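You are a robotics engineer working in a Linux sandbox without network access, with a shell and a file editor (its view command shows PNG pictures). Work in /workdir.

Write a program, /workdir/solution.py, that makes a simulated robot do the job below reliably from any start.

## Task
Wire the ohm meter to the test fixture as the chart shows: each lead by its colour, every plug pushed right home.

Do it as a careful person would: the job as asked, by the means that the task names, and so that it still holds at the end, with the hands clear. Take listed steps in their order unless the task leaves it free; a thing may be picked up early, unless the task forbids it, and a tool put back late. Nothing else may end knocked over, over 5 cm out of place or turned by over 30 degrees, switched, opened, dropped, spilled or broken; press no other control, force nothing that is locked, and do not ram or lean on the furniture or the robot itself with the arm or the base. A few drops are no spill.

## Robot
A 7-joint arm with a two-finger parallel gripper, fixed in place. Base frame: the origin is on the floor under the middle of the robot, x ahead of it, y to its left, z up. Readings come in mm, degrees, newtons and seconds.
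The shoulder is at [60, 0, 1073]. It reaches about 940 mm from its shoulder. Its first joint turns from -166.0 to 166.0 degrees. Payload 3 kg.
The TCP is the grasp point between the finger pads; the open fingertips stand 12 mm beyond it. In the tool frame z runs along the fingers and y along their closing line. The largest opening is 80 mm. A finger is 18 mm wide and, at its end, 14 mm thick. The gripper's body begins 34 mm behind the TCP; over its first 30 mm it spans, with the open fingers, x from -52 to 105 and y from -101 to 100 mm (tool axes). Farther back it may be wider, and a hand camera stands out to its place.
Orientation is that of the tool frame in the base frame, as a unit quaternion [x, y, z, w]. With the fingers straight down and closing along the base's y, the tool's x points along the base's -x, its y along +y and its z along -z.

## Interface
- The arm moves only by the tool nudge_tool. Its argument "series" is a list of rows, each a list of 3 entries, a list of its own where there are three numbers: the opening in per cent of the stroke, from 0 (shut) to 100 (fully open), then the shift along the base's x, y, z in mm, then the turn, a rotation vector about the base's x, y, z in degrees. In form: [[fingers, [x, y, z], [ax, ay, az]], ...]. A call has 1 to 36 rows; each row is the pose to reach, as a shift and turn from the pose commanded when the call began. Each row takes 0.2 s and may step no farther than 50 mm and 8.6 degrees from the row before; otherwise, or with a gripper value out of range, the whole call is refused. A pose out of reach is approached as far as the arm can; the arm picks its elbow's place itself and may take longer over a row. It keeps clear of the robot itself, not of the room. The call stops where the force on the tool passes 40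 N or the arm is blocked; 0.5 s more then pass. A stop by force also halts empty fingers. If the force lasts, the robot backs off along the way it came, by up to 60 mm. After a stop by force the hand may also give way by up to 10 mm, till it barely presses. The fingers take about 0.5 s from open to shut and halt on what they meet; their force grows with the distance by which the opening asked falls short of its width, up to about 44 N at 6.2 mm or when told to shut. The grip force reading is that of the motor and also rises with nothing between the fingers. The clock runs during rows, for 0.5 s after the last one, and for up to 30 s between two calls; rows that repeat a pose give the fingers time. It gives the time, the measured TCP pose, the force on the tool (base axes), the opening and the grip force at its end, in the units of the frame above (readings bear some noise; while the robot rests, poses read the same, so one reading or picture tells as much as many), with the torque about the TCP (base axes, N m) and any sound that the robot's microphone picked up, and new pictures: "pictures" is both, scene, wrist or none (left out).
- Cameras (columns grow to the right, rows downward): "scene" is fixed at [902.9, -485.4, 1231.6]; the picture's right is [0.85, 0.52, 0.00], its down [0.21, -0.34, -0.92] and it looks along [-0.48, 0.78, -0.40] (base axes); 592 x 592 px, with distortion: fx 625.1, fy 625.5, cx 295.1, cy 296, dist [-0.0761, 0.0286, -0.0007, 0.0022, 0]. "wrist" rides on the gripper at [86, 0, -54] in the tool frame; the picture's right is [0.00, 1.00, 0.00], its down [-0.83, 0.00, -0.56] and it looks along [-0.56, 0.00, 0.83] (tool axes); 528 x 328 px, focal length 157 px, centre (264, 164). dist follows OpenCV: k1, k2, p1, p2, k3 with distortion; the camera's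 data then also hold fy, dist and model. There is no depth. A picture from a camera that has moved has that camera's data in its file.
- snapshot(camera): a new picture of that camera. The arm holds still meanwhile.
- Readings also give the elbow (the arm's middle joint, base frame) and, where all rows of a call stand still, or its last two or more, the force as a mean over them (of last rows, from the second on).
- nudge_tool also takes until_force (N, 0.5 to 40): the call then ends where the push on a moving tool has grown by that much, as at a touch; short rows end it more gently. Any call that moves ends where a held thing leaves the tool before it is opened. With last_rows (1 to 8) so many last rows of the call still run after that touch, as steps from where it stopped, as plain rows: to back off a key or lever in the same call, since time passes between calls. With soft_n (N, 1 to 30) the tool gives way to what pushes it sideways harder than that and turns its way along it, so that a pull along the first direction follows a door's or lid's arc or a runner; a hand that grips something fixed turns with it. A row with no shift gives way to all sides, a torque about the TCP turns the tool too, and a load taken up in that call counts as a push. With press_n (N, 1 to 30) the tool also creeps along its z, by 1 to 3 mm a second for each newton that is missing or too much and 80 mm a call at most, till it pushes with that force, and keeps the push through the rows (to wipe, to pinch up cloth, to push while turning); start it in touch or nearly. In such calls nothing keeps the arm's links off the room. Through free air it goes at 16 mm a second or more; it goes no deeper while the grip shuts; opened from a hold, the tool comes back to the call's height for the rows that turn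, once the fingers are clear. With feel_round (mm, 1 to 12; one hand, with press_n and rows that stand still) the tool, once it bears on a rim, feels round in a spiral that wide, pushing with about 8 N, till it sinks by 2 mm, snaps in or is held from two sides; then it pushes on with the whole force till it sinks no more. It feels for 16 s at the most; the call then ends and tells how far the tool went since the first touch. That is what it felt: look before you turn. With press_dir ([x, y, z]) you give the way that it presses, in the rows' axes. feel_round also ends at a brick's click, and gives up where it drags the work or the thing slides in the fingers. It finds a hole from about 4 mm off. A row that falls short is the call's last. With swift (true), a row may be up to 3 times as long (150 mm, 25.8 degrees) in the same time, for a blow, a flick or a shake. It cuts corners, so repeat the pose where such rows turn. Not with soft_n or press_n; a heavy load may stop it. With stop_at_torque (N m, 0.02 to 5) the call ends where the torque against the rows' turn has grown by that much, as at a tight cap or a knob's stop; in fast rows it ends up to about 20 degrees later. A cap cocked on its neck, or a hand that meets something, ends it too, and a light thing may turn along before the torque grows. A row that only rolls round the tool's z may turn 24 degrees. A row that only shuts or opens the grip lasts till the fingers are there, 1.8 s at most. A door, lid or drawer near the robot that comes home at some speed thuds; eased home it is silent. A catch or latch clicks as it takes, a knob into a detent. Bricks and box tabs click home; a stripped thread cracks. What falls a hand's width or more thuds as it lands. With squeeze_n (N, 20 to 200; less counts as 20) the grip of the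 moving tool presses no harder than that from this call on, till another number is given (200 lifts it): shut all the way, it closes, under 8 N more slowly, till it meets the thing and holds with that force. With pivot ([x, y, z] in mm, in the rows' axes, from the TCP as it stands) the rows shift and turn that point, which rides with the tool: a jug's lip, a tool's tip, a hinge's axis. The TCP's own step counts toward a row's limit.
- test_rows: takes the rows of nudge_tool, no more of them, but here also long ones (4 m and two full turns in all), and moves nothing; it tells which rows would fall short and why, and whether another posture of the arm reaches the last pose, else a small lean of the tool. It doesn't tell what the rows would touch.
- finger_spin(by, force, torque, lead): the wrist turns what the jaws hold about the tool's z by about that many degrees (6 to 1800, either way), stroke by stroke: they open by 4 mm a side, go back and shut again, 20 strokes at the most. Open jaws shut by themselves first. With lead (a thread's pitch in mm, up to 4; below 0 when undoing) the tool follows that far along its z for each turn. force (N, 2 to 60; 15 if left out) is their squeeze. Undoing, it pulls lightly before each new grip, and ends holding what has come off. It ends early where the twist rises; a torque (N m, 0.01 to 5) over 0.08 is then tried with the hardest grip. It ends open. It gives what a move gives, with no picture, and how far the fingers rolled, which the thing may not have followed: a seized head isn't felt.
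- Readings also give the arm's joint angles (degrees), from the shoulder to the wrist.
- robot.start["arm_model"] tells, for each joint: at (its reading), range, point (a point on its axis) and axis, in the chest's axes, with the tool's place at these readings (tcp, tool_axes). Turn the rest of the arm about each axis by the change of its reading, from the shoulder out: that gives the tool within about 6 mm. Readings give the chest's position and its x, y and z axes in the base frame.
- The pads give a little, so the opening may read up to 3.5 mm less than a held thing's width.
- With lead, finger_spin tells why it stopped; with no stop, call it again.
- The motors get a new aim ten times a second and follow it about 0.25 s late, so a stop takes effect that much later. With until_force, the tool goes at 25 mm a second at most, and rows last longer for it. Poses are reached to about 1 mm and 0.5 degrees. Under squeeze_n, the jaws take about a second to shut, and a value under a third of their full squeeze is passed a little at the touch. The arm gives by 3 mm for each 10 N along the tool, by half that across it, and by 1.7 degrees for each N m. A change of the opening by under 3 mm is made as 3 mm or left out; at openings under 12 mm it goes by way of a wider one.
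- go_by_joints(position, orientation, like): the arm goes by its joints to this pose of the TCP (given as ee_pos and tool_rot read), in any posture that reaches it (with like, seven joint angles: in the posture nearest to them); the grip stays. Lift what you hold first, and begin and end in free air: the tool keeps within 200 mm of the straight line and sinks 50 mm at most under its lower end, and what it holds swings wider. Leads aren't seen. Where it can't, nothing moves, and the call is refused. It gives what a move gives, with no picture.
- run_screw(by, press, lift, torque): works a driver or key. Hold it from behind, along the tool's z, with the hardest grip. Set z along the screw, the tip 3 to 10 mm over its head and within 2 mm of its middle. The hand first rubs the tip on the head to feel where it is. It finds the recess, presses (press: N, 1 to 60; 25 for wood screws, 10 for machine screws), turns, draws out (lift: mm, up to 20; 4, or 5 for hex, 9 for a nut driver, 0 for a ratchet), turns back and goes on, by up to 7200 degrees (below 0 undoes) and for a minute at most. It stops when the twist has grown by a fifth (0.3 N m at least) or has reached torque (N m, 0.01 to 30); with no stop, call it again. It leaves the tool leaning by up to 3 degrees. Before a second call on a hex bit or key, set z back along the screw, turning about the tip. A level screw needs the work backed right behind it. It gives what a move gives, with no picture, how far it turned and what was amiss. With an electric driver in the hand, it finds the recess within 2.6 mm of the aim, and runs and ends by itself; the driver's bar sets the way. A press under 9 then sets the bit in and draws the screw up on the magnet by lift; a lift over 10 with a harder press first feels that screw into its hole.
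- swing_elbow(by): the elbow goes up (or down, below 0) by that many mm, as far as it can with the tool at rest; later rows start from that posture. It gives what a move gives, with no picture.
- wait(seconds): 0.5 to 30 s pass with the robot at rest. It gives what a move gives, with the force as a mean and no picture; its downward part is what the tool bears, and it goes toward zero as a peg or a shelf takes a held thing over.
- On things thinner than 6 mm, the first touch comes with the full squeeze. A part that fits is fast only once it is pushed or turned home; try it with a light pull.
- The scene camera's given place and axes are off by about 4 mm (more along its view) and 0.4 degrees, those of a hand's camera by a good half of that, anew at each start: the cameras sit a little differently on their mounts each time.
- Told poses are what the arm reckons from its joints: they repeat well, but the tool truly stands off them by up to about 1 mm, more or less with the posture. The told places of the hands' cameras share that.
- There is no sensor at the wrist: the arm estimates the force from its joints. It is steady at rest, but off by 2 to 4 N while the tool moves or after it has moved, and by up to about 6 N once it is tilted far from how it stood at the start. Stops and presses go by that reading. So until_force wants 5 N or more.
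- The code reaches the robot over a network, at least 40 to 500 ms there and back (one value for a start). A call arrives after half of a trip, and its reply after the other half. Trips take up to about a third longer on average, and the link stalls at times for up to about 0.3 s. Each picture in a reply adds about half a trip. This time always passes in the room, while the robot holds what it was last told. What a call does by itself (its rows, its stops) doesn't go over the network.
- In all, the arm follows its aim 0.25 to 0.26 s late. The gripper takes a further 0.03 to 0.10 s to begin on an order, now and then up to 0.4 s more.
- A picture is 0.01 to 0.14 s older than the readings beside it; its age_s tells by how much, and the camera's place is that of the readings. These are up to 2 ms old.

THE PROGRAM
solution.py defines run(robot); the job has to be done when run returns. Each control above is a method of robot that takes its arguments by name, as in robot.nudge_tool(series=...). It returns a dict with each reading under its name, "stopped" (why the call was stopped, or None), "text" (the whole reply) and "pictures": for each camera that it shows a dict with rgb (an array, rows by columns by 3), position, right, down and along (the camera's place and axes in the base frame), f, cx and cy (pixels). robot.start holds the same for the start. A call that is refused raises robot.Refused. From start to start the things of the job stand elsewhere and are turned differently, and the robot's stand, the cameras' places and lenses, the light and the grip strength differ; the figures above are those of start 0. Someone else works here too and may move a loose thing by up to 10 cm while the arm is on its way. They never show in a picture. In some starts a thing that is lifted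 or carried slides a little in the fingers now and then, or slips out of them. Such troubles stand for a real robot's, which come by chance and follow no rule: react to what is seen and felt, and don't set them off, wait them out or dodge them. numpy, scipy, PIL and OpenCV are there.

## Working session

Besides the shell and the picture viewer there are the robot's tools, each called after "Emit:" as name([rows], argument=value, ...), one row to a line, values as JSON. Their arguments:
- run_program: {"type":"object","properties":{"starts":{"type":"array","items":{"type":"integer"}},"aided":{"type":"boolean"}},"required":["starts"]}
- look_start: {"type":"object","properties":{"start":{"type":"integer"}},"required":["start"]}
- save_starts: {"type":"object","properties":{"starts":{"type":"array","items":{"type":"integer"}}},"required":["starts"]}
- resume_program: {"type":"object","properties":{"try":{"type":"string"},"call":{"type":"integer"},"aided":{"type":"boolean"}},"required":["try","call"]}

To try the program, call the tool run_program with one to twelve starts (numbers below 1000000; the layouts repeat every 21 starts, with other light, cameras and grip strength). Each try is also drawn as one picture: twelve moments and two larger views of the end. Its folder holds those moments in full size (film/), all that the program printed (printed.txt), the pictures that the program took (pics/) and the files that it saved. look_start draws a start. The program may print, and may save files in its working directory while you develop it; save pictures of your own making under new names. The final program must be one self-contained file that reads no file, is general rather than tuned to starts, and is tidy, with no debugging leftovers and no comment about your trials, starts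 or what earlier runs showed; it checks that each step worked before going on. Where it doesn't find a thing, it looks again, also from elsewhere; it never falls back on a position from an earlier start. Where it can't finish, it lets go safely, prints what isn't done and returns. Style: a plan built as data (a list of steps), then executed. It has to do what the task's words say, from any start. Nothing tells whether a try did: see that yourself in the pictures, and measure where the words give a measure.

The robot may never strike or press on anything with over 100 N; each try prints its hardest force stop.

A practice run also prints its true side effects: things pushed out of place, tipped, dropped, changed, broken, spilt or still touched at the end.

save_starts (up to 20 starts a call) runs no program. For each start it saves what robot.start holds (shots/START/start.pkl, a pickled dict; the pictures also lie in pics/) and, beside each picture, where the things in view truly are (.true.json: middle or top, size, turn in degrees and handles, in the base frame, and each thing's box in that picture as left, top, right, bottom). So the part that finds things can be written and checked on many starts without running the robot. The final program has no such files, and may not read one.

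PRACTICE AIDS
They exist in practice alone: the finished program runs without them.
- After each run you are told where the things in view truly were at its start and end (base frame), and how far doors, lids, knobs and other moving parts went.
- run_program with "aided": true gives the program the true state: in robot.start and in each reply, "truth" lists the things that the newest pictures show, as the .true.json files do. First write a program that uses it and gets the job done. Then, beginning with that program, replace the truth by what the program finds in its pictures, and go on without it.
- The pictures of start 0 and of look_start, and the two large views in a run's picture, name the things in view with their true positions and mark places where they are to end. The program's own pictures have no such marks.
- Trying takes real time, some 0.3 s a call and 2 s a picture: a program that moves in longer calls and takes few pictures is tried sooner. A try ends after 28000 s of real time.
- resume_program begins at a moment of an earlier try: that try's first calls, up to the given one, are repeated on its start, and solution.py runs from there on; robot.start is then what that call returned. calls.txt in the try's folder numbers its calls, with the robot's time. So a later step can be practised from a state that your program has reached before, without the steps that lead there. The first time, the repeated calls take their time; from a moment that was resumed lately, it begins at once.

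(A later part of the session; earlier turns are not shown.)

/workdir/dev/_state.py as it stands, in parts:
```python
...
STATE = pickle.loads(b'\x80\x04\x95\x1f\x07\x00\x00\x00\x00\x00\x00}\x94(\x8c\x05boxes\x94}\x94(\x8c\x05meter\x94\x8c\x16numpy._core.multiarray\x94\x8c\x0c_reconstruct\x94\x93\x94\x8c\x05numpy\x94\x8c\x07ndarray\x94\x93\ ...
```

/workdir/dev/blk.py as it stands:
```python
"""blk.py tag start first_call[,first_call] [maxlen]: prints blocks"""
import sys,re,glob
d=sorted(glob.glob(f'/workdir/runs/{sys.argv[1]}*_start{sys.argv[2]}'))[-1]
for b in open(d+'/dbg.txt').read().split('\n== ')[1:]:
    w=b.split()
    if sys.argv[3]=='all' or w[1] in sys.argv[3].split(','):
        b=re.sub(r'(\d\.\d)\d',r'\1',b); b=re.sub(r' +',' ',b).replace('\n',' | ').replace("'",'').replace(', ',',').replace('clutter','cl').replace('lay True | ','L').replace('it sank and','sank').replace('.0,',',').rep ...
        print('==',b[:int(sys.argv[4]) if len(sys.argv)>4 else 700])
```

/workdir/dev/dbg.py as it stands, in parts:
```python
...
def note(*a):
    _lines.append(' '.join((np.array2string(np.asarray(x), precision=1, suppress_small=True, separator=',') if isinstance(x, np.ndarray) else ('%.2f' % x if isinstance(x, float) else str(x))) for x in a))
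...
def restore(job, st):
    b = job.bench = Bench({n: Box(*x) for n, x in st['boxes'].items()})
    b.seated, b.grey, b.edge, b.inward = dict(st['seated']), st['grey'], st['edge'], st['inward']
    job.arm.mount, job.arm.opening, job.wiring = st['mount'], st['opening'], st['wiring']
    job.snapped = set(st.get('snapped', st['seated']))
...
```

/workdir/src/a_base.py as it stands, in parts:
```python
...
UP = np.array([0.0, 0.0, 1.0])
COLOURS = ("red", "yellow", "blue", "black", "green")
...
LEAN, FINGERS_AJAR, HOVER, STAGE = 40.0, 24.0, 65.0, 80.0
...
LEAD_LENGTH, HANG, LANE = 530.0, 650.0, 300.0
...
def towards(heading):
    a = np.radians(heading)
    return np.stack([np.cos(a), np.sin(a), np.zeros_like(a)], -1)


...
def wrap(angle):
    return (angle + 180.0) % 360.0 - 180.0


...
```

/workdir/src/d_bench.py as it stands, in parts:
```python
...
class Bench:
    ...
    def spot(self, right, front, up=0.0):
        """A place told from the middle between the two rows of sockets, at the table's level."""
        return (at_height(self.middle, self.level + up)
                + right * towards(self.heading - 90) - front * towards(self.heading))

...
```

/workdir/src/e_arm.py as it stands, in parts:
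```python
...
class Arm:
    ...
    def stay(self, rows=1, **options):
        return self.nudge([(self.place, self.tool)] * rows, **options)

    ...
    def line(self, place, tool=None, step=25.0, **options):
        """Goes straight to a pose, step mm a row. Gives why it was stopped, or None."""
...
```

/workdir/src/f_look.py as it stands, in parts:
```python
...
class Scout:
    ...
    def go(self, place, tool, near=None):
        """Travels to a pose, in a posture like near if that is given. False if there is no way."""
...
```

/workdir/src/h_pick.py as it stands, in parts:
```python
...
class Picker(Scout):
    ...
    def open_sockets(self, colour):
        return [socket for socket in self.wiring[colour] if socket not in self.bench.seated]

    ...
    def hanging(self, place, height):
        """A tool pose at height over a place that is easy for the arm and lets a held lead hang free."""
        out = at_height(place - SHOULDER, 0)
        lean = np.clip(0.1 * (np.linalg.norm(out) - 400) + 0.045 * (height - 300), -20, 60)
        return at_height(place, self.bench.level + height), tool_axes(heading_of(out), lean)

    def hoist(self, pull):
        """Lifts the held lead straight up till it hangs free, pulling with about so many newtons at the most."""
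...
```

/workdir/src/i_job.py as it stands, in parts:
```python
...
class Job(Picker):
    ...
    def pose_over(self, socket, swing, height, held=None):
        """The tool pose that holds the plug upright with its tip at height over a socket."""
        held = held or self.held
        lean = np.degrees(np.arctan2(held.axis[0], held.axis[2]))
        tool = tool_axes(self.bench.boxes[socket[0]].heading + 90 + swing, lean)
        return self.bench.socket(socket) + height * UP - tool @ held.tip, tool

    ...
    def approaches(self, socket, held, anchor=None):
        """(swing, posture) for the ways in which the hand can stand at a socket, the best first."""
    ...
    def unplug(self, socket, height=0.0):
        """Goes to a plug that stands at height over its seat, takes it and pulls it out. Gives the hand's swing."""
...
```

```bash
cd /workdir && cat src/f_look.py src/g_grip.py src/d_bench.py
```

```text
# ---------------------------------------------------------------- looking

class Scout:
    """Takes the arm round the bench and finds out where things are."""

    def __init__(self, robot):
        self.arm = Arm(robot)
        self.bench = None
        self.floor = robot.start["chest position"][2] - SHOULDER_HEIGHT
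        self.sightings, self.views, self.wiring = [], [], {}
        self.carried = np.zeros((0, 3))

    def gaps(self, joints, wrist_only=False):
        """For each posture, how far the wrist, the hand and what it carries keep from everything."""
        tcp, tool, points, _ = self.arm.kinematics.forward(joints)
        shape = np.vstack([HAND, finger_points(self.arm.opening), self.carried])[:0 if wrist_only else None]
        places = np.concatenate([tcp[:, None] + shape @ tool.transpose(0, 2, 1), points[:, 5:6]], 1)
        radius = np.append(np.zeros(len(shape)), WRIST_RADIUS)
        if self.bench is None:
            return (places[..., 2] - radius).min(1) - self.floor - 150
        return (np.minimum(self.bench.clearance(places), places[..., 2] - self.bench.level - 12) - radius).min(1)

    def postures(self, place, tool):
        return self.arm.kinematics.postures(place, tool, self.arm.joints, self.floor)

    def go(self, place, tool, near=None):
        """Travels to a pose, in a posture like near if that is given. False if there is no way."""
        if near is None:
            goals = [joints for _, joints in self.postures(place, tool)[:3]]
        else:
            goals, miss = self.arm.kinematics.solve(place, tool, [near])
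            goals = goals[miss < 1]
        return self.arm.travel(place, tool, [q for q in goals if self.gaps(q[None])[0] > 3], self.gaps)

    def look_at(self, target, distance, heading, pitches):
        """A view of target from the first of these pitches that the arm can take, or None."""
        for pitch in pitches:
            back = UP * np.cos(np.radians(pitch)) - towards(heading) * np.sin(np.radians(pitch))
            if self.go(*camera_pose(target + distance * back, heading, pitch)):
                return self.arm.look()
        return None

    def find_boxes(self):
        aim = where_the_colours_are(self.arm.robot.start["pictures"]["scene"], self.floor + 30)
        azimuth, boxes = 0.0 if aim is None else heading_of(aim - SHOULDER), {}
        for swing, reach in ((0, 620), (15, 520), (-20, 700), (45, 600), (-45, 600), (90, 600), (-90, 600)):
            target = at_height(SHOULDER + reach * towards(azimuth + swing), self.floor + BOX_HEIGHT)
            view = self.look_at(target, 350, azimuth + swing, (34, 44))
            boxes = {**(find_rows(view, self.floor + BOX_HEIGHT) if view else {}), **boxes}
            if len(boxes) == 2:
                return boxes
        raise Trouble("the meter and the fixture were not both found")

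    def sight(self, view, name):
        """The sockets of a box that a view shows clearly, as sightings."""
        found = [(view, name, i, centre_of_disc(view, socket))
                 for i, socket in enumerate(self.bench.boxes[name].sockets()) if (name, i) not in self.bench.seated]
        return [sighting for sighting in found if sighting[3] is not None]

    def measure(self, view, names):
        """Adds a view to the fit of the boxes' places and the camera's mount. Gives the sockets seen of each."""
        counts = []
        for name in names:
            seen = self.sight(view, name)
            if len(seen) < 3 and name in (rows := find_rows(view, self.bench.boxes[name].middle[2])):
                self.bench.boxes[name] = rows[name]
                seen = self.sight(view, name)
            self.sightings += seen
            counts.append(len(seen))
        if self.sightings:
            self.arm.mount = adjust(self.bench.boxes, self.sightings)
            view.remount(self.arm.mount)
        return counts

    def survey(self):
        """Finds the instruments and the table's edge."""
        self.arm.set_fingers(FINGERS_AJAR)
        self.bench = bench = Bench(self.find_boxes())
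        for name in bench.boxes:
            for distance, pitches in ((170, (12, 24, 36)), (165, (58, 50))):
                view = self.look_at(bench.boxes[name].middle, distance, bench.heading, pitches)
                counts = view and self.measure(view, [name])
                note("survey", name, counts, bench.boxes[name].middle, bench.boxes[name].heading)  # dbg
            if sum(s[1] == name for s in self.sightings) < 4:
                raise Trouble(f"the {name}'s sockets could not be measured")
        views = list({id(s[0]): s[0] for s in self.sightings}.values())
        self.arm.mount = adjust(bench.boxes, self.sightings, -fingers_middle(views[::-1]))
        for view in views:
            view.remount(self.arm.mount)
        note("mount", self.arm.mount[:3], np.degrees(self.arm.mount[3:]) * 10)  # dbg
        if not bench.find_edge(self.scan()):
            raise Trouble("the table's edge was not found")

    def read_wiring(self):
        """Finds, for each lead's colour, its socket on the meter and its socket on the fixture."""
        bench = self.bench
        tops = {name: next(s[0] for s in self.sightings if s[1] == name) for name in bench.boxes}
        on_meter = socket_colours(bench.prepare(tops["meter"]), bench.boxes["meter"])
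        labels = socket_labels(tops["fixture"], bench.boxes["fixture"])
        for right, distance in ((0, 260), (110, 240), (-110, 240), (50, 215), (0, 320)):
            view = self.look_at(bench.spot(right, -190, BOX_HEIGHT + 110), distance, bench.heading, (70, 64, 76))
            on_fixture = view and read_chart(bench.prepare(view), bench, labels)
            if on_fixture:
                self.wiring = {c: [("meter", on_meter[c]), ("fixture", on_fixture[c])] for c in COLOURS}
                return
        raise Trouble("the chart could not be read")

    def measure_again(self, name):
        """Looks whether an instrument still stands where it was, and follows it if not."""
        for _ in range(2):
            box = self.bench.boxes[name]
            view = self.look_at(box.middle, 220, box.heading + 90, (24, 34))
            found = view and find_again(view, box, name == "fixture")
            note("again", name, found and np.linalg.norm(found.sockets() - box.sockets(), axis=1).max())  # dbg
            if not found or np.linalg.norm(found.sockets() - box.sockets(), axis=1).max() < 2.5:
                return
            self.bench.boxes[name] = found

    def table_view(self, right):
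        view = self.look_at(self.bench.spot(right, 120), 250, self.bench.heading, (20, 30, 42))
        return view and self.bench.prepare(view)

    def scan(self):
        """Looks along the whole table."""
        order = (-280, 0, 280) if self.bench.right_of(self.arm.place) < 0 else (280, 0, -280)
        self.views = list(filter(None, (self.table_view(right) for right in order)))
        if not self.views:
            raise Trouble("the table can't be looked at")
        return self.views


# ---------------------------------------------------------------- grips

class Grip:
    """A way to take a lying plug. The fingers lean toward its pin; skew turns them off its line, roll about it."""

    def __init__(self, plug, level, lean, skew=0.0, roll=0.0):
        self.plug, self.lean, self.skew, self.roll = plug, lean, skew, roll
        self.ahead = towards(plug.heading + skew)
        self.tool = turn(self.ahead, roll) @ tool_axes(plug.heading + skew + 180, -lean)
        slant = np.radians(skew)
        self.opening = 8 + 2 * BARREL_RADIUS / abs(np.cos(slant)) + 22 * abs(np.tan(slant))
        height = -(finger_points(self.opening) @ self.tool.T)[:, 2].min()
        pinch = plug.middle - (4 * plug.axis + 2 * self.ahead if lean else 0)
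        self.place = at_height(pinch, level + height) - self.across * (height - BARREL_RADIUS) * np.tan(np.radians(roll))
        self.cost, self.clutter, self.posture = 0.0, 0.0, None

    @property
    def across(self):
        return np.cross(UP, self.ahead)

    @property
    def kind(self):
        return self.lean, self.skew, self.roll

    def hold(self, place, tool, level):
        """Where the plug is in the tool's axes once the fingers, at this pose, have shut and lined it up."""
        axis = self.ahead * np.sign(self.ahead @ self.plug.axis)
        middle = at_height(place + axis * ((self.plug.middle - place) @ axis), level + BARREL_RADIUS)
        return Plug(self.plug.colour, (middle - place) @ tool * [1, 0, 1], axis @ tool)

    def hand(self):
        return self.place + np.vstack([HAND, finger_points(self.opening)]) @ self.tool.T

    def footprint(self):
        """The places beside the plug that the fingers come down on and sweep as they shut."""
        reach = self.opening / 2 + FINGER_THICKNESS + 1
        local = corners(np.arange(-9, 10.1, 1.5), np.arange(-reach, reach + 0.1, 1.5), (0,))
        places = at_height(self.place, self.plug.middle[2] - 2) + local @ np.array([self.ahead, self.across, UP])
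        return places[abs((places - self.plug.middle) @ np.cross(UP, self.plug.axis)) > BARREL_RADIUS + 3.5]


# (lean, skew, roll): leaning grips let the plug be set in, upright ones only serve to lay its lead out.
LEANING_GRIPS = [(LEAN, skew, 0) for skew in (0, 7, -7, 14, -14, 20, -20)]
UPRIGHT_GRIPS = [(0, flip + skew, roll) for flip in (0, 180) for skew in (0, 12, -12, 24, -24, 36, -36)
                 for roll in (0, 7, -7, 12, -12, 16, -16)]

CORD_GRIPS = [(0, flip + skew, roll) for flip in (0, 180) for skew in (0, 18, -18) for roll in (0, 7, -7)]


def usual_hold(colour):
    """Where a plug is, in the tool's axes, in a leaning grip."""
    grip = Grip(Plug(colour, BARREL_RADIUS * UP, towards(0.0)), 0.0, LEAN)
    return grip.hold(grip.place + 0.7 * UP, grip.tool, 0.0)


# ---------------------------------------------------------------- the bench

def hand_points():
    """Points on the hand's body, on the block and the camera at its sides, and on the wrist."""
    body = [(side * x, y, z) for z, x in ((-34, 19), (-48, 23), (-64, 26), (-84, 30), (-104, 32))
            for side in (-1, 0, 1) for y in np.linspace(-102, 102, 21)]
    camera = [(x, y, z) for x, z in ((97, -46), (75, -60), (110, -67), (89, -81), (60, -86)) for y in (-14, 0, 14)]
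    wrist = [(*(52 * towards(a)[:2]), z) for a in np.arange(0, 360, 45.0) for z in (-110, -150, -200)]
    return np.vstack([body, corners((-52, -38), (-14, 0, 14), (-44, -64, -84)), camera, wrist])


def finger_points(opening):
    sides = [corners((-9, 9), side * (opening / 2 + np.array(ys)), (z,))
             for side in (-1, 1) for z, ys in ((12, (0, 14)), (-6, (0, 15)), (-25, (8, 26)))]
    return np.vstack(sides)


HAND = hand_points()


class Bench:
    """What is known of the table and the instruments on it."""

    def __init__(self, boxes):
        self.boxes, self.seated = boxes, {}
        self.grey, self.edge, self.inward = None, None, None

    @property
    def level(self):
        return float(np.mean([box.middle[2] for box in self.boxes.values()])) - BOX_HEIGHT - 1

    @property
    def heading(self):
        """From the front of the bench toward its back."""
        return self.boxes["meter"].heading + 90 if self.inward is None else heading_of(self.inward)

    @property
    def middle(self):
        return np.mean([box.middle for box in self.boxes.values()], 0)

    def spot(self, right, front, up=0.0):
        """A place told from the middle between the two rows of sockets, at the table's level."""
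        return (at_height(self.middle, self.level + up)
                + right * towards(self.heading - 90) - front * towards(self.heading))

    def right_of(self, place):
        return float((place - self.middle) @ towards(self.heading - 90))

    def socket(self, name):
        return self.boxes[name[0]].sockets()[name[1]]

    def inside_edge(self, places):
        return (places - self.edge) @ self.inward

    def from_boxes(self, places):
        return np.minimum.reduce([box.distance(places) for box in self.boxes.values()])

    def clearance(self, places, plug_height=42.0):
        """The distance from places to the boxes, the plugs that stand in them and the room behind the boxes."""
        gaps = [self.from_boxes(places)]
        for name in self.seated:
            offset = places - self.socket(name)
            gaps.append(np.hypot(np.linalg.norm(offset[..., :2], axis=-1),
                                 np.maximum(offset[..., 2] - plug_height, 0)) - BARREL_RADIUS)
        local = (places - self.boxes["fixture"].middle) @ self.boxes["fixture"].axes
        gaps.append(np.maximum.reduce([abs(local[..., 0]) - 60, 35 - local[..., 1], local[..., 2] - 24]))
        offset = places - self.spot(0, -BOX_BACK)
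        gaps.append(np.maximum(-offset @ towards(self.heading), abs(offset @ towards(self.heading - 90)) - 300))
        return np.minimum.reduce(gaps)

    def prepare(self, view):
        """Gives a view its colour maps and the mask of what isn't hidden by the hand or the instruments."""
        hidden = np.zeros(view.open.shape, bool)
        for name, box in self.boxes.items():
            tops = [self.socket(s) + UP * 45 for s in self.seated if s[0] == name]
            outline = np.vstack([box.corners(1.5)] + tops)
            if ((outline - view.place) @ view.axes[:, 2]).max() > 10:
                hidden |= view.hull(clipped(outline, view), 1)
        view.usable = (view.open > 0) & ~hidden
        view.table = view.usable.astype(np.float32)
        places = Sheet(self.spot(0, 110), self.heading - 90, 450, 70, 0.15).places().reshape(-1, 3)
        places = places[view.read(view.table, places) > 0.99]
        if len(places) > 60:
            self.grey = np.median(view.read(view.rgb, places), 0)
        view.tints = tints_of(view, self.grey)
        view.busy = np.clip(np.maximum.reduce(list(view.tints.values())) * 2 - 0.5, 0, 1) * view.table
        return view

    def find_edge(self, views):
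        """The table's front edge: the first long straight step in brightness ahead of the instruments."""
        best = 0.0
        for heading in self.boxes["meter"].heading + np.arange(-20, 20.1, 0.5):
            sheet = Sheet(self.spot(0, 290), heading, 400, 190, 0.5)
            places, steps = sheet.places()[:, ::4], []
            for view in views:
                bright = np.log(view.read(view.rgb, places).mean(-1) + 0.05)
                shown = view.read(view.table, places) > 0.99
                steps.append(np.where(shown[4:] & shown[:-4], bright[4:] - bright[:-4], np.nan))
            steps = np.hstack(steps)
            steps[np.isfinite(steps).mean(1) < 0.3] = 0
            profile = ndimage.gaussian_filter1d(abs(np.nanmedian(steps, 1)), 1)
            if profile.max() > best:
                best, peaks = profile.max(), profile == ndimage.maximum_filter1d(profile, 5)
                row = np.nonzero(peaks & (profile > 0.5 * best))[0].max() + 2
                edge = sheet.place([sheet.middle[0], row]), sheet.left
        if best < 0.04:
            return False
        self.edge, self.inward = edge
        return True

    def cover(self, view, colour, places):
        return view.read(view.tints[colour] * view.table, places)

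    def clutter(self, view, places):
        """How many square mm of a grid of places, 1.5 mm apart, have a lead on them."""
        return 2.25 * float(view.read(view.busy, places).sum())

    def distance_to_leads(self, views, colours):
        """A function that tells how far places on the table are from the leads of these colours."""
        sheet = Sheet(self.spot(0, 170, CORD_RADIUS), self.heading - 90, 540, 220, 0.5)
        places = sheet.places()
        away = [np.linalg.norm(places - view.place, axis=-1) + 1e4 * (view.read(view.table, places) < 0.99) for view in views]
        cover = [np.maximum.reduce([self.cover(view, colour, places) for colour in colours]) for view in views]
        taken = (np.choose(np.argmin(away, 0), cover) > 0.4) & (self.inside_edge(places) > 8) & (self.from_boxes(places) > 25)
        taken[0, 0] = True
        distance = ndimage.distance_transform_edt(~taken).astype(np.float32) / sheet.scale
        return lambda points: read_at(distance, sheet.pixel(points))

    def find_plugs(self, colour, view, centre=None, reach=260):
        """The plugs of a colour that lie on the table within reach of centre, or of the camera's foot."""
        centre = view.place if centre is None else centre
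        sheet = Sheet(at_height(centre, self.level + BARREL_RADIUS), 0, reach, reach)
        places, plugs = sheet.places(), []
        on_table = (self.inside_edge(places) > -12) & (self.from_boxes(places) > 2)
        cover = self.cover(view, colour, places) * on_table * (np.linalg.norm(places - centre, axis=-1) < 1.4 * reach)
        for guess in barrel_shapes(colour, cover.astype(np.float32), sheet)[:4]:
            plug = fit_lying_plug(guess, [view], 0.3)
            if (plug.misfit < MISFITS.get(colour, 0.085) and self.inside_edge(plug.middle) > 0
                    and self.from_boxes(plug.middle) > BARREL_RADIUS and self.cord_behind(plug, view)
                    and all(np.linalg.norm(plug.middle - other.middle) > 11 for other in plugs)):
                plugs.append(plug)
        return sorted(plugs, key=lambda plug: plug.misfit)

    def find_cords(self, colour, view):
        """Straight stretches of a cord on the table, each told like a plug, and the lumps of its colour."""
        sheet = Sheet(at_height(view.place, self.level + CORD_RADIUS), 0, 300, 300)
        places, headings = sheet.places(), np.arange(0, 180, 7.5)
        cover = (self.cover(view, colour, places) * (self.inside_edge(places) > 0)).astype(np.float32)
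        thin, thick = cv2.GaussianBlur(cover, (0, 0), 1.5), cv2.GaussianBlur(cover, (0, 0), 4)
        spots = places[(thin == ndimage.maximum_filter(thin, 11)) & (thin > 0.35) & (thick < 0.45)
                       & (self.inside_edge(places) > 12) & (self.from_boxes(places) > 25)]
        lumps = places[(thick == ndimage.maximum_filter(thick, 15)) & (thick > 0.6) & (self.from_boxes(places) > 4)]
        if len(spots) == 0:
            return [], lumps
        rays = towards(headings)[:, None] * np.arange(-14, 15, 2)[:, None]
        along = read_at(cover, sheet.pixel(spots[:, None, None] + rays)).mean(-1)
        return [Plug(colour, spot, towards(headings[a.argmax()])) for spot, a in zip(spots, along) if a.max() > 0.4], lumps

    def cord_behind(self, plug, view):
        """Whether the barrel has free table at its sides or a cord of its colour at its back."""
        side = np.cross(UP, plug.axis)
        sides = plug.middle + corners((-8, 0, 8), (-12, 12), (0,)) @ np.array([plug.axis, side, UP])
        return view.read(view.table, sides).mean() > 0.45 and view.read(view.tints[plug.colour], sides).mean() < 0.4


def clipped(places, view):
    """Points that span the part of the convex body places which lies ahead of the camera."""
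    depth = (places - view.place) @ view.axes[:, 2] - 10
    cuts = [places[a] + (places[b] - places[a]) * depth[a] / (depth[a] - depth[b])
            for a in np.nonzero(depth > 0)[0] for b in np.nonzero(depth <= 0)[0]]
    return np.vstack([places[depth > 0]] + cuts)
```

```bash
cd /workdir && cat src/c_leads.py; cat dev/mkres.py dev/x_hang.py dev/off.py; ls dev runs | head -150 | tr '\n' ' '
```

```text
# ---------------------------------------------------------------- leads in pictures

HUES = {"red": (1.0, 0.68), "yellow": (46.0, 0.74), "green": (133.0, 0.55), "blue": (223.0, 0.61)}
MISFITS = {"black": 0.16}


def tints_of(view, grey):
    """For each lead's colour, how much of each pixel it covers. grey is the table's colour in this picture."""
    image = view.rgb / np.asarray(grey, np.float32)
    hue, bright = cv2.cvtColor(image, cv2.COLOR_RGB2HSV)[..., 0], image.max(-1)
    saturation = (bright - image.min(-1)) / np.maximum(bright, 0.3)
    tints = {colour: np.clip((saturation / full - 0.15) / 0.7, 0, 1) * np.clip((26 - abs(wrap(hue - own))) / 8, 0, 1)
             for colour, (own, full) in HUES.items()}
    around = np.minimum(cv2.morphologyEx(cv2.GaussianBlur(bright, (0, 0), 1), cv2.MORPH_CLOSE, np.ones((29, 29))), 1.2)
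    dark = np.clip((0.82 - bright / np.maximum(around, 0.55)) / 0.36, 0, 1)
    tints["black"] = dark * np.clip((0.3 - saturation) / 0.12, 0, 1)
    return {colour: tint.astype(np.float32) for colour, tint in tints.items()}


class Plug:
    """middle is that of the barrel, axis points toward the pin."""

    def __init__(self, colour, middle, axis, misfit=1.0):
        self.colour, self.middle, self.axis, self.misfit = colour, np.array(middle, float), unit(axis), misfit

    @property
    def heading(self):
        return heading_of(self.axis)

    @property
    def tip(self):
        return self.middle + (BARREL_HALF + PIN_LENGTH) * self.axis

    def moved(self, rotation, shift):
        return Plug(self.colour, rotation @ self.middle + shift, rotation @ self.axis, self.misfit)

    def depth_in_outline(self, view, pixels):
        """How many pixels deep these pixels lie in the outline of the barrel and its strain relief."""
        side = unit(np.cross(self.axis, self.middle - view.place))
        angles = np.radians(np.arange(0, 360, 15.0))
        ring = np.outer(np.cos(angles), side) + np.outer(np.sin(angles), np.cross(self.axis, side))
        ends = view.pixel(self.middle + np.outer([-BARREL_HALF, BARREL_HALF], self.axis))
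        normals = towards(heading_of(ends[1] - ends[0]) + np.degrees(angles))[:, :2]
        along, depths = pixels @ normals.T, []
        for part in (((BARREL_HALF, BARREL_RADIUS), (-BARREL_HALF, BARREL_RADIUS)),
                     ((-BARREL_HALF + 1, 3.8), (-BARREL_HALF - RELIEF_LENGTH - 4, CORD_RADIUS))):
            rims = np.vstack([self.middle + s * self.axis + radius * ring for s, radius in part])
            depths.append(((view.pixel(rims) @ normals.T).max(0) - along).min(1))
        return np.maximum(*depths)


def fit_plug(guess, views, pose_of, spread):
    """Fits pose_of(x), with x about 0 give or take spread, to the plug's colour in the views."""
    x = np.zeros(len(spread) + 1)
    for _ in range(2):
        plug, data = pose_of(x[:-1]), []
        for view in views:
            ends = plug.middle + np.outer([-BARREL_HALF - RELIEF_LENGTH + 6, BARREL_HALF], plug.axis)
            near = view.hull((ends[:, None] + 7.5 * corners((-1, 1), (-1, 1), (-1, 1))).reshape(-1, 3), 1)
            rows, columns = np.nonzero(near & view.usable)
            pixels = np.column_stack([columns, rows]).astype(float)
            others = sum(view.tints[c][rows, columns] for c in HUES if c != guess.colour)
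            keep = (others < 0.25) & (plug.depth_in_outline(view, pixels) > -4) if len(rows) else rows > 0
            if keep.sum() > 60:
                data.append((view, pixels[keep], view.tints[guess.colour][rows, columns][keep]))
        if not data:
            return Plug(guess.colour, guess.middle, guess.axis)

        def misses(x):
            trial = pose_of(x[:-1])
            cover = [np.clip(0.5 + (trial.depth_in_outline(v, p) + x[-1]) / 2.0, 0, 1) - t for v, p, t in data]
            return np.concatenate(cover + [0.3 * x[:-1] / spread, 0.3 * x[-1:] / 0.3])

        result = optimize.least_squares(misses, x, loss="soft_l1", f_scale=0.3, diff_step=None, max_nfev=15,
                                        jac=lambda x: slopes(misses, x))
        x = result.x
    plug = pose_of(x[:-1])
    plug.misfit = float(np.abs(result.fun[:-len(x)]).mean())
    return plug


def slopes(function, x, step=0.05):
    base = function(x)
    return np.column_stack([(function(x + d) - base) / step for d in step * np.eye(len(x))])


def fit_lying_plug(guess, views, free):
    """A plug that lies about level; free is how many mm it may be off the guessed height."""
    def pose_of(x):
        axis = towards(guess.heading + x[3]) + UP * np.tan(np.radians(x[4]))
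        return Plug(guess.colour, guess.middle + x[:3], axis)
    return fit_plug(guess, views, pose_of, np.array([8.0, 8.0, free, 20.0, 2.0 * free]))


def barrel_end(view, plug):
    """How far ahead of where plug has it the front end of a held barrel shows, or None."""
    along = np.arange(-7.5, 17, 0.2)
    beside_pin = np.outer([-4.0, -3.2, 3.2, 4.0], np.cross(unit(plug.middle - view.place), plug.axis))
    profile = view.read(np.log(view.rgb + 0.1), plug.middle + (BARREL_HALF + along)[:, None, None] * plug.axis + beside_pin)
    slope = np.linalg.norm(ndimage.gaussian_filter1d(profile, 3.5, axis=0, order=1), axis=-1).mean(1) / 0.2
    edges = along[(slope == ndimage.maximum_filter1d(slope, 15)) & (slope > max(0.15, 0.45 * slope.max()))]
    return float(edges[0]) if len(edges) else None


def standing_height(view, socket, colour):
    """How far a plug stands over its socket, seen from the side. None where no such plug shows.

    The barrel's foot tells unless a cord lies there, else its shoulder; with both hidden the answer is 0.
    """
    side, levels, own = unit(np.cross(socket - view.place, UP)), np.arange(-6, 53, 0.2), view.tints[colour]
    middle = (levels > 8) & (levels < 27)

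    def face(*across):
        bulge = np.sqrt(np.clip(BARREL_RADIUS ** 2 - np.square(across), 0, None))
        return socket + levels[:, None, None] * UP + np.outer(across, side) + np.outer(bulge, np.cross(side, UP))

    shift = max(np.outer(np.arange(-3, 3.1, 0.25), side),
                key=lambda s: view.read(own, face(-4.8, 4.8, -7.2, 7.2)[middle] + s).mean(0) @ [1, 1, -1, -1])
    places = face(-4.8, 4.8, 0, -3, 3) + shift
    painted = view.read(own, places[middle]).mean(1) > 0.4
    if painted.mean() < 0.3:
        return None
    image = view.read(np.log(view.rgb + 0.1), places)
    unlike = np.linalg.norm(image - np.median(image[middle][painted], 0), axis=-1)
    slope = ndimage.gaussian_filter1d(unlike, 4, axis=0, order=1) / 0.2
    foot = levels[np.argmin(slope[:, 2:].mean(1) * (levels < 19))]
    others = np.maximum.reduce([view.tints[c] for c in COLOURS if c != colour])
    in_front = view.read(others, places[(levels > foot - 3) & (levels < foot)]).mean()
    beside = view.read(own, face(-9, 9)[(levels > foot + 1) & (levels < foot + 3.5)] + shift).mean(0).max()
    if max(in_front, beside) < 0.2:
        return float(foot)
    below, above = (np.roll(ndimage.uniform_filter1d(unlike, 10, axis=0), step, 0) for step in (13, -13))
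    notched = np.clip(1.3 - np.maximum(below, above[:, 2:3]) / (0.35 * above + 0.15), 0, 1)
    shoulder = np.sqrt(np.maximum(slope, 0) * notched)[:, :2].mean(1) * (levels > 27)
    return float(levels[shoulder.argmax()] - 2 * BARREL_HALF + 0.5) if shoulder.max() > 0.47 else 0.0


def barrel_shapes(colour, cover, sheet):
    """Guesses at plugs in a level map of a colour: thick stretches with a cord at one end only, the best first."""
    def patch(along, across):
        return corners(along, across, (0,))

    parts = [(patch((-10, -5, 0, 5, 10), (-3.5,)), 1), (patch((-10, -5, 0, 5, 10), (3.5,)), 1),
             (patch((-9, 0, 9), (-11, 11)), -0.5), (patch((22, 26, 30), (-4, 4)), -0.6),
             (patch((-21, -25, -30), (0,)), 0.3), (patch((-27, -31), (-7, 7)), -0.2)]
    headings = np.arange(0, 360, 6.0)
    frames = np.stack([towards(headings), towards(headings + 90), np.tile(UP, (len(headings), 1))], 1)
    thick = cv2.GaussianBlur(cover, (0, 0), 4 * sheet.scale)
    rows, columns = np.nonzero((thick == ndimage.maximum_filter(thick, int(15 * sheet.scale))) & (thick > 0.5))
    found = []
    for i in np.argsort(-thick[rows, columns])[:14]:
        middles = sheet.place([columns[i], rows[i]]) + corners(np.arange(-12, 13, 2), np.arange(-12, 13, 2), (0,))
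        means = [read_at(cover, sheet.pixel(middles[:, None, None] + (points @ frames)[None])).mean(-1) * weight
                 for points, weight in parts]
        score = np.minimum(means[0], means[1]) + sum(means[2:])
        m, h = np.unravel_index(score.argmax(), score.shape)
        found.append((score[m, h], Plug(colour, middles[m], towards(headings[h]))))
    guesses = []
    for score, plug in sorted(found, key=lambda f: -f[0]):
        if score > 0.6 and all(np.linalg.norm(plug.middle - other.middle) > 11 for other in guesses):
            guesses.append(plug)
    return guesses


"""mkres.py tag start call file: builds a solution that resumes with the state of that call"""
import sys,pickle,glob,subprocess,numpy as np
d=sorted(glob.glob(f'/workdir/runs/{sys.argv[1]}*_start{sys.argv[2]}'))[-1]
st=pickle.load(open(d+'/states.pkl','rb'))[int(sys.argv[3])]
open('/workdir/dev/_state.py','w').write('import pickle\nSTATE = pickle.loads(%r)\n'%pickle.dumps(st))
subprocess.run(['python3','/workdir/dev/build.py','/workdir/dev/_state.py']+sys.argv[4:])
def resume(robot):
    import pickle
    job = Job(robot); arm = job.arm
    st = STATE
    restore(job, st); bench = job.bench
    colour = next(c for c in COLOURS if len(job.open_sockets(c)) == 1)
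    socket = next(s for s in job.wiring[colour] if s in bench.seated)
    swing = job.reach_for(socket, 0); job.pull_out(socket, swing)
    def shot(): arm.stay(pictures="both")
    for h in (350, 500, 650):
        s = arm.line(at_height(arm.place, bench.level + h) - 50 * towards(bench.heading), step=12, until_force=7); note("up", h, s, arm.place); shot()
    spot = bench.spot(-100, 150)
    tool = tool_axes(bench.heading - 60, 0)
    s = arm.line(at_height(spot, bench.level + 620), tool, step=15); note("over", s, arm.place); shot()
    arm.robot.wait(seconds=2); shot()
    for k in range(1, 5):
        s = arm.line(at_height(spot, bench.level + 620 - 90 * k) + 70 * max(0, k - 1) * towards(bench.heading - 90), step=12); note("down", s, arm.place); shot()
import sys,glob,pickle,time
src=''.join(open(f).read() for f in sorted(glob.glob('/workdir/src/*.py')))
def note(*a): pass
def keep(*a): pass
exec(src)
np.set_printoptions(precision=1,suppress=True,linewidth=200)
def rundir(tag,s): return sorted(glob.glob(f'/workdir/runs/{tag}*_start{s}'))[-1]
def load(tag,s):
    d=rundir(tag,s); log=pickle.load(open(d+'/log.pkl','rb'))
    for cam in ('wrist','scene'):
        rs=[r for r in log[1:] if cam in r['pictures'] and 'rgb' not in r['pictures'][cam]]
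        fs=sorted(glob.glob(f'{d}/pics/*_{cam}.png'),key=lambda f:int(f.split('/')[-1].split('_')[0]))
        for r,f in zip(rs,fs[len(fs)-len(rs):]): r['pictures'][cam]['rgb']=cv2.imread(f)[...,::-1].copy()
    return log
class Fake:
    def __init__(s,start): s.start=start
def replay_survey(log):
    """rebuilds the bench from a survey log whose last pictures are: 4 box views, 3 table views, chart"""
    sc=Scout(Fake(log[0])); L=log[1:]; boxes={}
    while len(boxes)<2:
        boxes={**find_rows(View(L.pop(0),np.zeros(6)),795),**boxes}
    sc.bench=Bench(boxes)
    for name in boxes:
        for k in range(2): sc.measure(View(L.pop(0),sc.arm.mount),[name])
    views=[sc.bench.prepare(View(L.pop(0),sc.arm.mount)) for _ in range(3)]
    sc.bench.find_edge(views)
    return sc,views,L
def topdown(bench,views,scale=0.8,z=4):
    sheet=Sheet(bench.spot(0,110,z),bench.heading-90,600,200,scale); P=sheet.places()
    d=np.array([np.linalg.norm(P-v.place,axis=-1)+1e4*~v.shows(P) for v in views]); im=np.array([v.read(v.rgb,P) for v in views])
    im=np.take_along_axis(im,d.argmin(0)[None,...,None],0)[0]
    return sheet,np.ascontiguousarray((np.clip(im,0,1)*255).astype(np.uint8))
def bench_of(tag,s):
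    st=pickle.load(open(rundir(tag,s)+'/states.pkl','rb')); s=st[max(st)]
    b=Bench({n:Box(*x) for n,x in s['boxes'].items()}); b.grey,b.edge,b.inward=s['grey'],s['edge'],s['inward']
    b.mount,b.wiring=s['mount'],s['wiring']; b.colour={k:c for c,v in s['wiring'].items() for k in v}
    return b
def events(tag,s,pattern):
    """(picture number, match) for each log line that matches"""
    import re
    n=0
    for line in open(rundir(tag,s)+'/dbg.txt'):
        m=re.match(pattern,line.strip())
        if m: yield n,m
        p=re.findall(r'#(\d+)',line)
        if p: n=int(p[-1])
def sheet_of(tiles,cols,name='view/a.png'):
    while len(tiles)%cols: tiles.append(tiles[0]*0)
    cv2.imwrite('/workdir/'+name,np.vstack([np.hstack(tiles[i:i+cols]) for i in range(0,len(tiles),cols)])[...,::-1])
dev: _state.py blk.py brief.py build.py crop.py dbg.py e1.py e2.py e3.py e4.py e5.py ed.py ends.py hand.py helpers.py kin.py lib.py mkres.py off.py pics.py r_survey.py scenes.py sheet.py stand.pkl stand_views.pkl starts.py t_again.py t_boxes.py t_chart.py t_chart0.py t_enter.py t_grip.py t_hand.py t_land.py t_lay.py t_moved.py t_plugs.py t_reach.py t_seat.py t_stand.py t_stand2.py t_stand3.py t_sym.py t_tilt.py track.py util.py x_hang.py x_set.py zoom.py  runs: 003_start0 004_start0 005_start0 006_start1 006_start10 006_start11 006_start15 006_start20 006_start6 006_start7 006_start9 007_start0 008_start0 008_start1 008_start10 008_start2 008_start3 008_start4 008_start5 008_start6 008_start7 008_start8 008_start9 009_start0 009_start1 009_start2 010_start0 010_start1 010_start3 010_start4 012_start4 013_start0 013_start1 013_start10 013_start11 013_start12 013_start2 013_start3 013_start5 013_start6 013_start7 013_start8 013_start9 014_start1 014_start12 014_start13 014_start14 014_start15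 014_start16 014_start17 014_start18 014_start19 014_start2 014_start20 014_start7 015_start7 016_start2 017_start13 018_start13 018_start7 
```

```bash
cd /workdir && grep -n "^==" runs/018_start13/dbg.txt | head -40; python3 dev/blk.py 018 13 89 1500; cat dev/build.py dev/x_set.py dev/scenes.py dev/track.py dev/pics.py dev/crop.py
```

```text
8:== blue 44 #12 #13 #14
19:== blue 85 #18
21:== blue 89
28:== blue 119 #21
30:== blue 123
37:== blue 153 #24
39:== blue 157
46:== blue 187 #27
48:== blue 191
55:== blue 221 #30
57:== blue 225
64:== blue 255 #33
66:== yellow 259 #34 #35 #36
77:== yellow 302 #40
91:== black 332 #44 #45 #46
102:== black 375 #50
116:== red 404 #54 #55 #56
127:== red 450 #60
141:== green 480 #64 #65 #66
143:== blue 492 #67 #68 #69
145:== blue 502
152:== blue 533 #72
154:== blue 537
161:== blue 565 #75
175:== green 595 #79 #80 #81
177:== green 608
183:== green 637 #83 #84 #85 #86
194:== green 688 #90
196:== green 692
203:== green 722 #93
217:== check meter #97
223:== check fixture #98
== blue 89 |  [96 t=173] nudge_tool pop [0.3,2.5,1.1] #19 | landing u400 d187 e172 h-90 (fixture,3) 9.4 | carry (fixture,3) 0 wound 0.0 #20 | slide 0.3 T(ax0 tilt1) | enter 8.0 [ 0.2,0.2,-8.1] : the force o | push -0.3 18.7 SNAP
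"""build.py [final] [extra files]: concatenates src into solution.py"""
import sys,glob,re
final='final' in sys.argv[1:]
extra=[a for a in sys.argv[1:] if a!='final']
text=''.join(open(f).read() for f in sorted(glob.glob('/workdir/src/*.py'))+extra)
if final: text=''.join(l for l in text.splitlines(True) if not l.rstrip().endswith('# dbg')).rstrip()+'\n'
else: text+=open('/workdir/dev/dbg.py').read()
compile(text,'solution.py','exec')
open('/workdir/solution.py','w').write(text)
print(len(text.splitlines()),'lines')
def resume(robot):
    job = Job(robot); arm = job.arm
    restore(job, STATE); bench = job.bench
    socket = min(((n, i) for n in bench.boxes for i in range(5)), key=lambda s: np.linalg.norm((bench.socket(s) - arm.place)[:2]))
    colour = next(c for c in COLOURS if socket in job.wiring[c])
    arm.opening = 0; job.hold(usual_hold(colour))
    swing = round(wrap(heading_of(arm.tool[:, 2]) - bench.boxes[socket[0]].heading - 90))
    old = job.regrip
    def regrip(*a):
        old(*a); arm.look(); note("after", in_hand(job))
    job.regrip = regrip
    job.set_in(socket, swing)
"""scenes.py rundir x0,y0,x1,y1 cols [scale]"""
import sys,glob,cv2,numpy as np
fs=sorted(glob.glob(f'/workdir/runs/{sys.argv[1]}/pics/*_scene.png'),key=lambda f:int(f.split('/')[-1].split('_')[0]))
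x0,y0,x1,y1=map(int,sys.argv[2].split(',')); cols=int(sys.argv[3]); k=float(sys.argv[4]) if len(sys.argv)>4 else 1
T=[cv2.resize(cv2.imread(f)[y0:y1,x0:x1],None,fx=k,fy=k,interpolation=cv2.INTER_CUBIC) for f in fs]
while len(T)%cols: T.append(T[0]*0)
cv2.imwrite('/workdir/view/a.png',np.vstack([np.hstack(T[i:i+cols]) for i in range(0,len(T),cols)]))
"""track.py tag start colour: true places (u, front, z over table) of a lead's plugs whenever they changed"""
exec(open('/workdir/dev/off.py').read())
tag,s,c=sys.argv[1:4]; b=bench_of(tag,s); log=pickle.load(open(rundir(tag,s)+'/log.pkl','rb')); seen=[]; out=[]
for i,r in enumerate(log):
    P=[np.array(t['centre'],float) for t in r.get('truth',[]) if t['name']==c+' plug']
    new=[p for p in P if all(np.linalg.norm(p-q)>15 for q in seen)]
    if new: out.append('#%d '%i+' '.join('(%d,%d,%d)'%((p-b.middle)@towards(b.heading-90),-(p-b.middle)@towards(b.heading),p[2]-740) for p in new)); seen+=new
print(' '.join(out))
"""pics.py run:start:n,n[:w|s|z] ... -> view/a.png"""
exec(open('/workdir/dev/off.py').read())
tiles=[]
for a in sys.argv[1:]:
    p=a.split(':'); log=load(p[0],p[1])
    for c in p[2].split(','):
        for k in (p[3] if len(p)>3 else 'w'):
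            r=log[int(c)]; j=r['pictures']['scene' if k=='s' else 'wrist']; im=j['rgb']
            if k=='s':
                P=np.array([470,450,800])-j['position']; z=P@j['along']
                x,y=j['cx']+j['f']*(P@j['right'])/z,j['cy']+j['f']*(P@j['down'])/z
                im=cv2.warpAffine(im,np.array([[1.6,0,264-1.6*x],[0,1.6,164-1.6*y]]),(528,328),flags=cv2.INTER_CUBIC)
            if k=='z': im=cv2.resize(im[100:224,164:364],(528,328),interpolation=cv2.INTER_CUBIC)
            im=np.ascontiguousarray(im); cv2.putText(im,f"{p[1]}:{c}",(4,14),0,0.5,(255,0,255)); tiles.append(im)
cols=min(3,len(tiles)) if len(tiles)!=4 else 2
while len(tiles)%cols: tiles.append(tiles[0]*0)
cv2.imwrite('/workdir/view/a.png',np.vstack([np.hstack(tiles[i:i+cols]) for i in range(0,len(tiles),cols)])[...,::-1])
"""crop.py tag start:pic:u:front ... -> top-down crops (240 x 200 mm) round a bench spot"""
exec(open('/workdir/dev/off.py').read())
tiles=[]
for a in sys.argv[2:]:
    s,n,u,f=a.split(':'); b=bench_of(sys.argv[1],s); v=View(load(sys.argv[1],s)[int(n)],b.mount)
    sh=Sheet(b.spot(float(u),float(f),6),b.heading-90,130,100,1.2); im=(v.read(v.rgb,sh.places())[::-1]*255).astype(np.uint8).copy()
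    cv2.putText(im,s+':'+n,(4,234),0,0.5,(255,0,255)); tiles.append(im)
sheet_of(tiles,min(len(tiles),4))
```

```bash
cd /workdir && cat > dev/x_drag.py <<'EOF'
def resume(robot):
    job = Job(robot); arm = job.arm
    restore(job, STATE); bench = job.bench
    colour = next(c for c in COLOURS if len(job.open_sockets(c)) == 1)
    socket = next(s for s in job.wiring[colour] if s in bench.seated)
    job.unplug(socket); arm.line(arm.place + 90 * UP, step=15)
    def uf(p): return '(%d,%d,%d)' % ((p - bench.middle) @ towards(bench.heading - 90), -(p - bench.middle) @ towards(bench.heading), p[2] - 740)
    def shot(label):
        arm.stay(pictures="both")
        T = [t for t in arm.reply.get('truth', []) if t['name'] == colour + ' plug' and np.linalg.norm(np.array(t['centre']) - arm.place) > 40]
        note(label, 'hand', uf(arm.place), 'free', [(uf(np.array(t['centre'], float)), t.get('tilt'), round(wrap(t.get('turn', 0) - bench.heading))) for t in T])
    note('socket', uf(bench.socket(socket)))
    for right, front, h, path in ((400, 187, -90, [(0, 530), (181, 498), (355, 394), (355, 250)]),
                                  (400, 187, -90, [(0, 530), (70, 480), (160, 400), (320, 250)]),
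                                  (-300, 187, 90, [(0, 530), (70, 480), (160, 400), (320, 250)])):
        job.hoist(10); shot('hoisted')
        axis = towards(bench.heading + h); start = bench.spot(right, front, 6) + 55 * axis
        arm.line(*job.hanging(start, HANG), step=14); arm.stay(8); shot('hang')
        for a, z in path:
            arm.line(*job.hanging(start - a * axis, z), step=14); shot('p')
        for swing, joints in job.approaches(socket, job.held, start)[:1]:
            job.go(*job.pose_over(socket, swing, STAGE), near=joints); shot('staged')
    note([t for t in arm.reply.get('truth', []) if t['name'] == colour + ' plug'])
EOF
python3 dev/mkres.py 018 13 89 dev/x_drag.py; ls runs/018_start13 | head
```

```text
1784 lines
calls.txt
dbg.txt
film
film.png
log.pkl
pics
printed.txt
solution.py
states.pkl
```

Emit:
resume_program(try="018_start13", call=89, aided=true)

```text
start 13: the program ran to its end; ended at 347 s after 76 calls; force stops 0; side effects: ts blue lead b is still touched; picture: runs/019_start13/film.png
truly, at the start (base frame, mm): red lead middle [176.0, 721.0, 742.0]; red plug middle [302.0, 639.0, 746.0], turned -119.0 degrees; red plug middle [276.0, 609.0, 746.0], turned -125.0 degrees; yellow lead middle [467.0, 407.0, 742.0]; yellow plug middle [321.0, 437.0, 746.0], turned -121.0 degrees; yellow plug middle [334.0, 475.0, 746.0], turned -118.0 degrees; blue lead middle [704.0, 347.0, 743.0]; blue plug middle [614.0, 223.0, 746.0], turned 138.0 degrees; blue plug middle [590.0, 254.0, 746.0], turned -42.0 degrees; black lead middle [97.0, 619.0, 740.0]; black plug middle [241.0, 582.0, 746.0], turned 69.0 degrees; black plug middle [227.0, 545.0, 746.0], turned 69.0 degrees; green lead middle [604.0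, 426.0, 744.0]; green plug middle [467.0, 488.0, 746.0], turned -122.0 degrees; green plug middle [489.0, 521.0, 746.0], turned -123.0 degrees
truly, at the end (base frame, mm): red lead middle [180.0, 721.0, 742.0]; red plug middle [305.0, 636.0, 746.0], turned -121.0 degrees; red plug middle [276.0, 609.0, 746.0], turned -119.0 degrees; yellow lead middle [469.0, 413.0, 742.0]; yellow plug middle [321.0, 437.0, 746.0], turned 116.0 degrees; yellow plug middle [334.0, 475.0, 746.0], turned 95.0 degrees; blue lead middle [420.0, 631.0, 829.0]; blue plug middle [190.0, 732.0, 746.0], turned -87.0 degrees; blue plug middle [571.0, 544.0, 903.0], turned 47.0 degrees; black lead middle [97.0, 619.0, 740.0]; black plug middle [241.0, 582.0, 746.0], turned 69.0 degrees; black plug middle [227.0, 545.0, 746.0], turned 69.0 degrees; green lead middle [592.0, 366.0, 744.0]; green plug middle [540.0, 505.0, 746.0], turned 22.0 degrees; green plug middle [519.0, 497.0, 746.0], turned -149.0 degrees; test fixture middle [572.0, 599.0, 777.0], turned -48.0 degrees
```

```bash
cd /workdir; cat runs/019_start13/dbg.txt | cut -c1-700; python3 dev/scenes.py 019_start13 0,0,592,592 4 0.6
```

```text
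   [7 t=172] nudge_tool  pop [1.1,1.5,1.6] #1
socket (166,-13,55) #2
hoisted hand (166,-4,649) free [('(163,-46,194)', 2, -45)] #3
hang hand (455,186,649) free [('(451,129,188)', 3, -45)] #4
p hand (455,186,530) free [('(468,138,65)', 2, -45)] #5
p hand (274,187,497) free [('(346,140,34)', 11, -45)] #6
p hand (99,187,394) free [('(291,139,10)', 72, -45)] #7
p hand (99,186,249) free [('(289,141,7)', 82, -45)] #8
staged hand (166,-4,174) free [('(289,141,7)', 82, -45)] #9
hoisted hand (166,-3,649) free [('(160,-44,193)', 2, -45)] #10
hang hand (455,186,650) free [('(451,131,188)', 3, -45)] #11
p hand (454,187,529) free [('(467,140,64)', 1, -45)] #12
p hand (385,187,479) free [('(447,139,27)', 20, -45)] #13
p hand (294,186,400) free [('(427,136,9)', 76, -45)] #14
p hand (135,186,249) free [('(425,138,8)', 81, -45)] #15
staged hand (166,-4,174) free [('(425,138,8)', 81, -45)] #16
hoisted hand (165,-4,649) free [('(166,-43,192)', 2, -45)] #17
hang hand (-354,186,650) free [('(-366,151,195)', 5, -45)] #18
p hand (-355,186,529) free [('(-381,155,72)', 2, -45)] #19
p hand (-285,187,479) free [('(-366,155,28)', 15, -45)] #20
p hand (-194,186,399) free [('(-344,158,9)', 75, -45)] #21
p hand (-34,187,249) free [('(-343,165,8)', 79, -45)] #22
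staged hand (166,-4,174) free [('(-235,120,6)', 89, -45)]
[{'name': 'blue plug', 'centre': [190.0, 732.0, 746.0], 'size': [12.0, 12.0, 58.0], 'yaw': -88.0, 'tilt': 89, 'foot_top_z': [739.0, 753.0]}, {'name': 'blue plug', 'centre': [571.0, 544.0, 903.0], 'size': [12.0, 12.0, 58.0], 'yaw': 47.0, 'tilt': 2, 'foot_top_z': [874.0, 932.0]}]
end: calls 76 time 347.10 cpu 1.29
```

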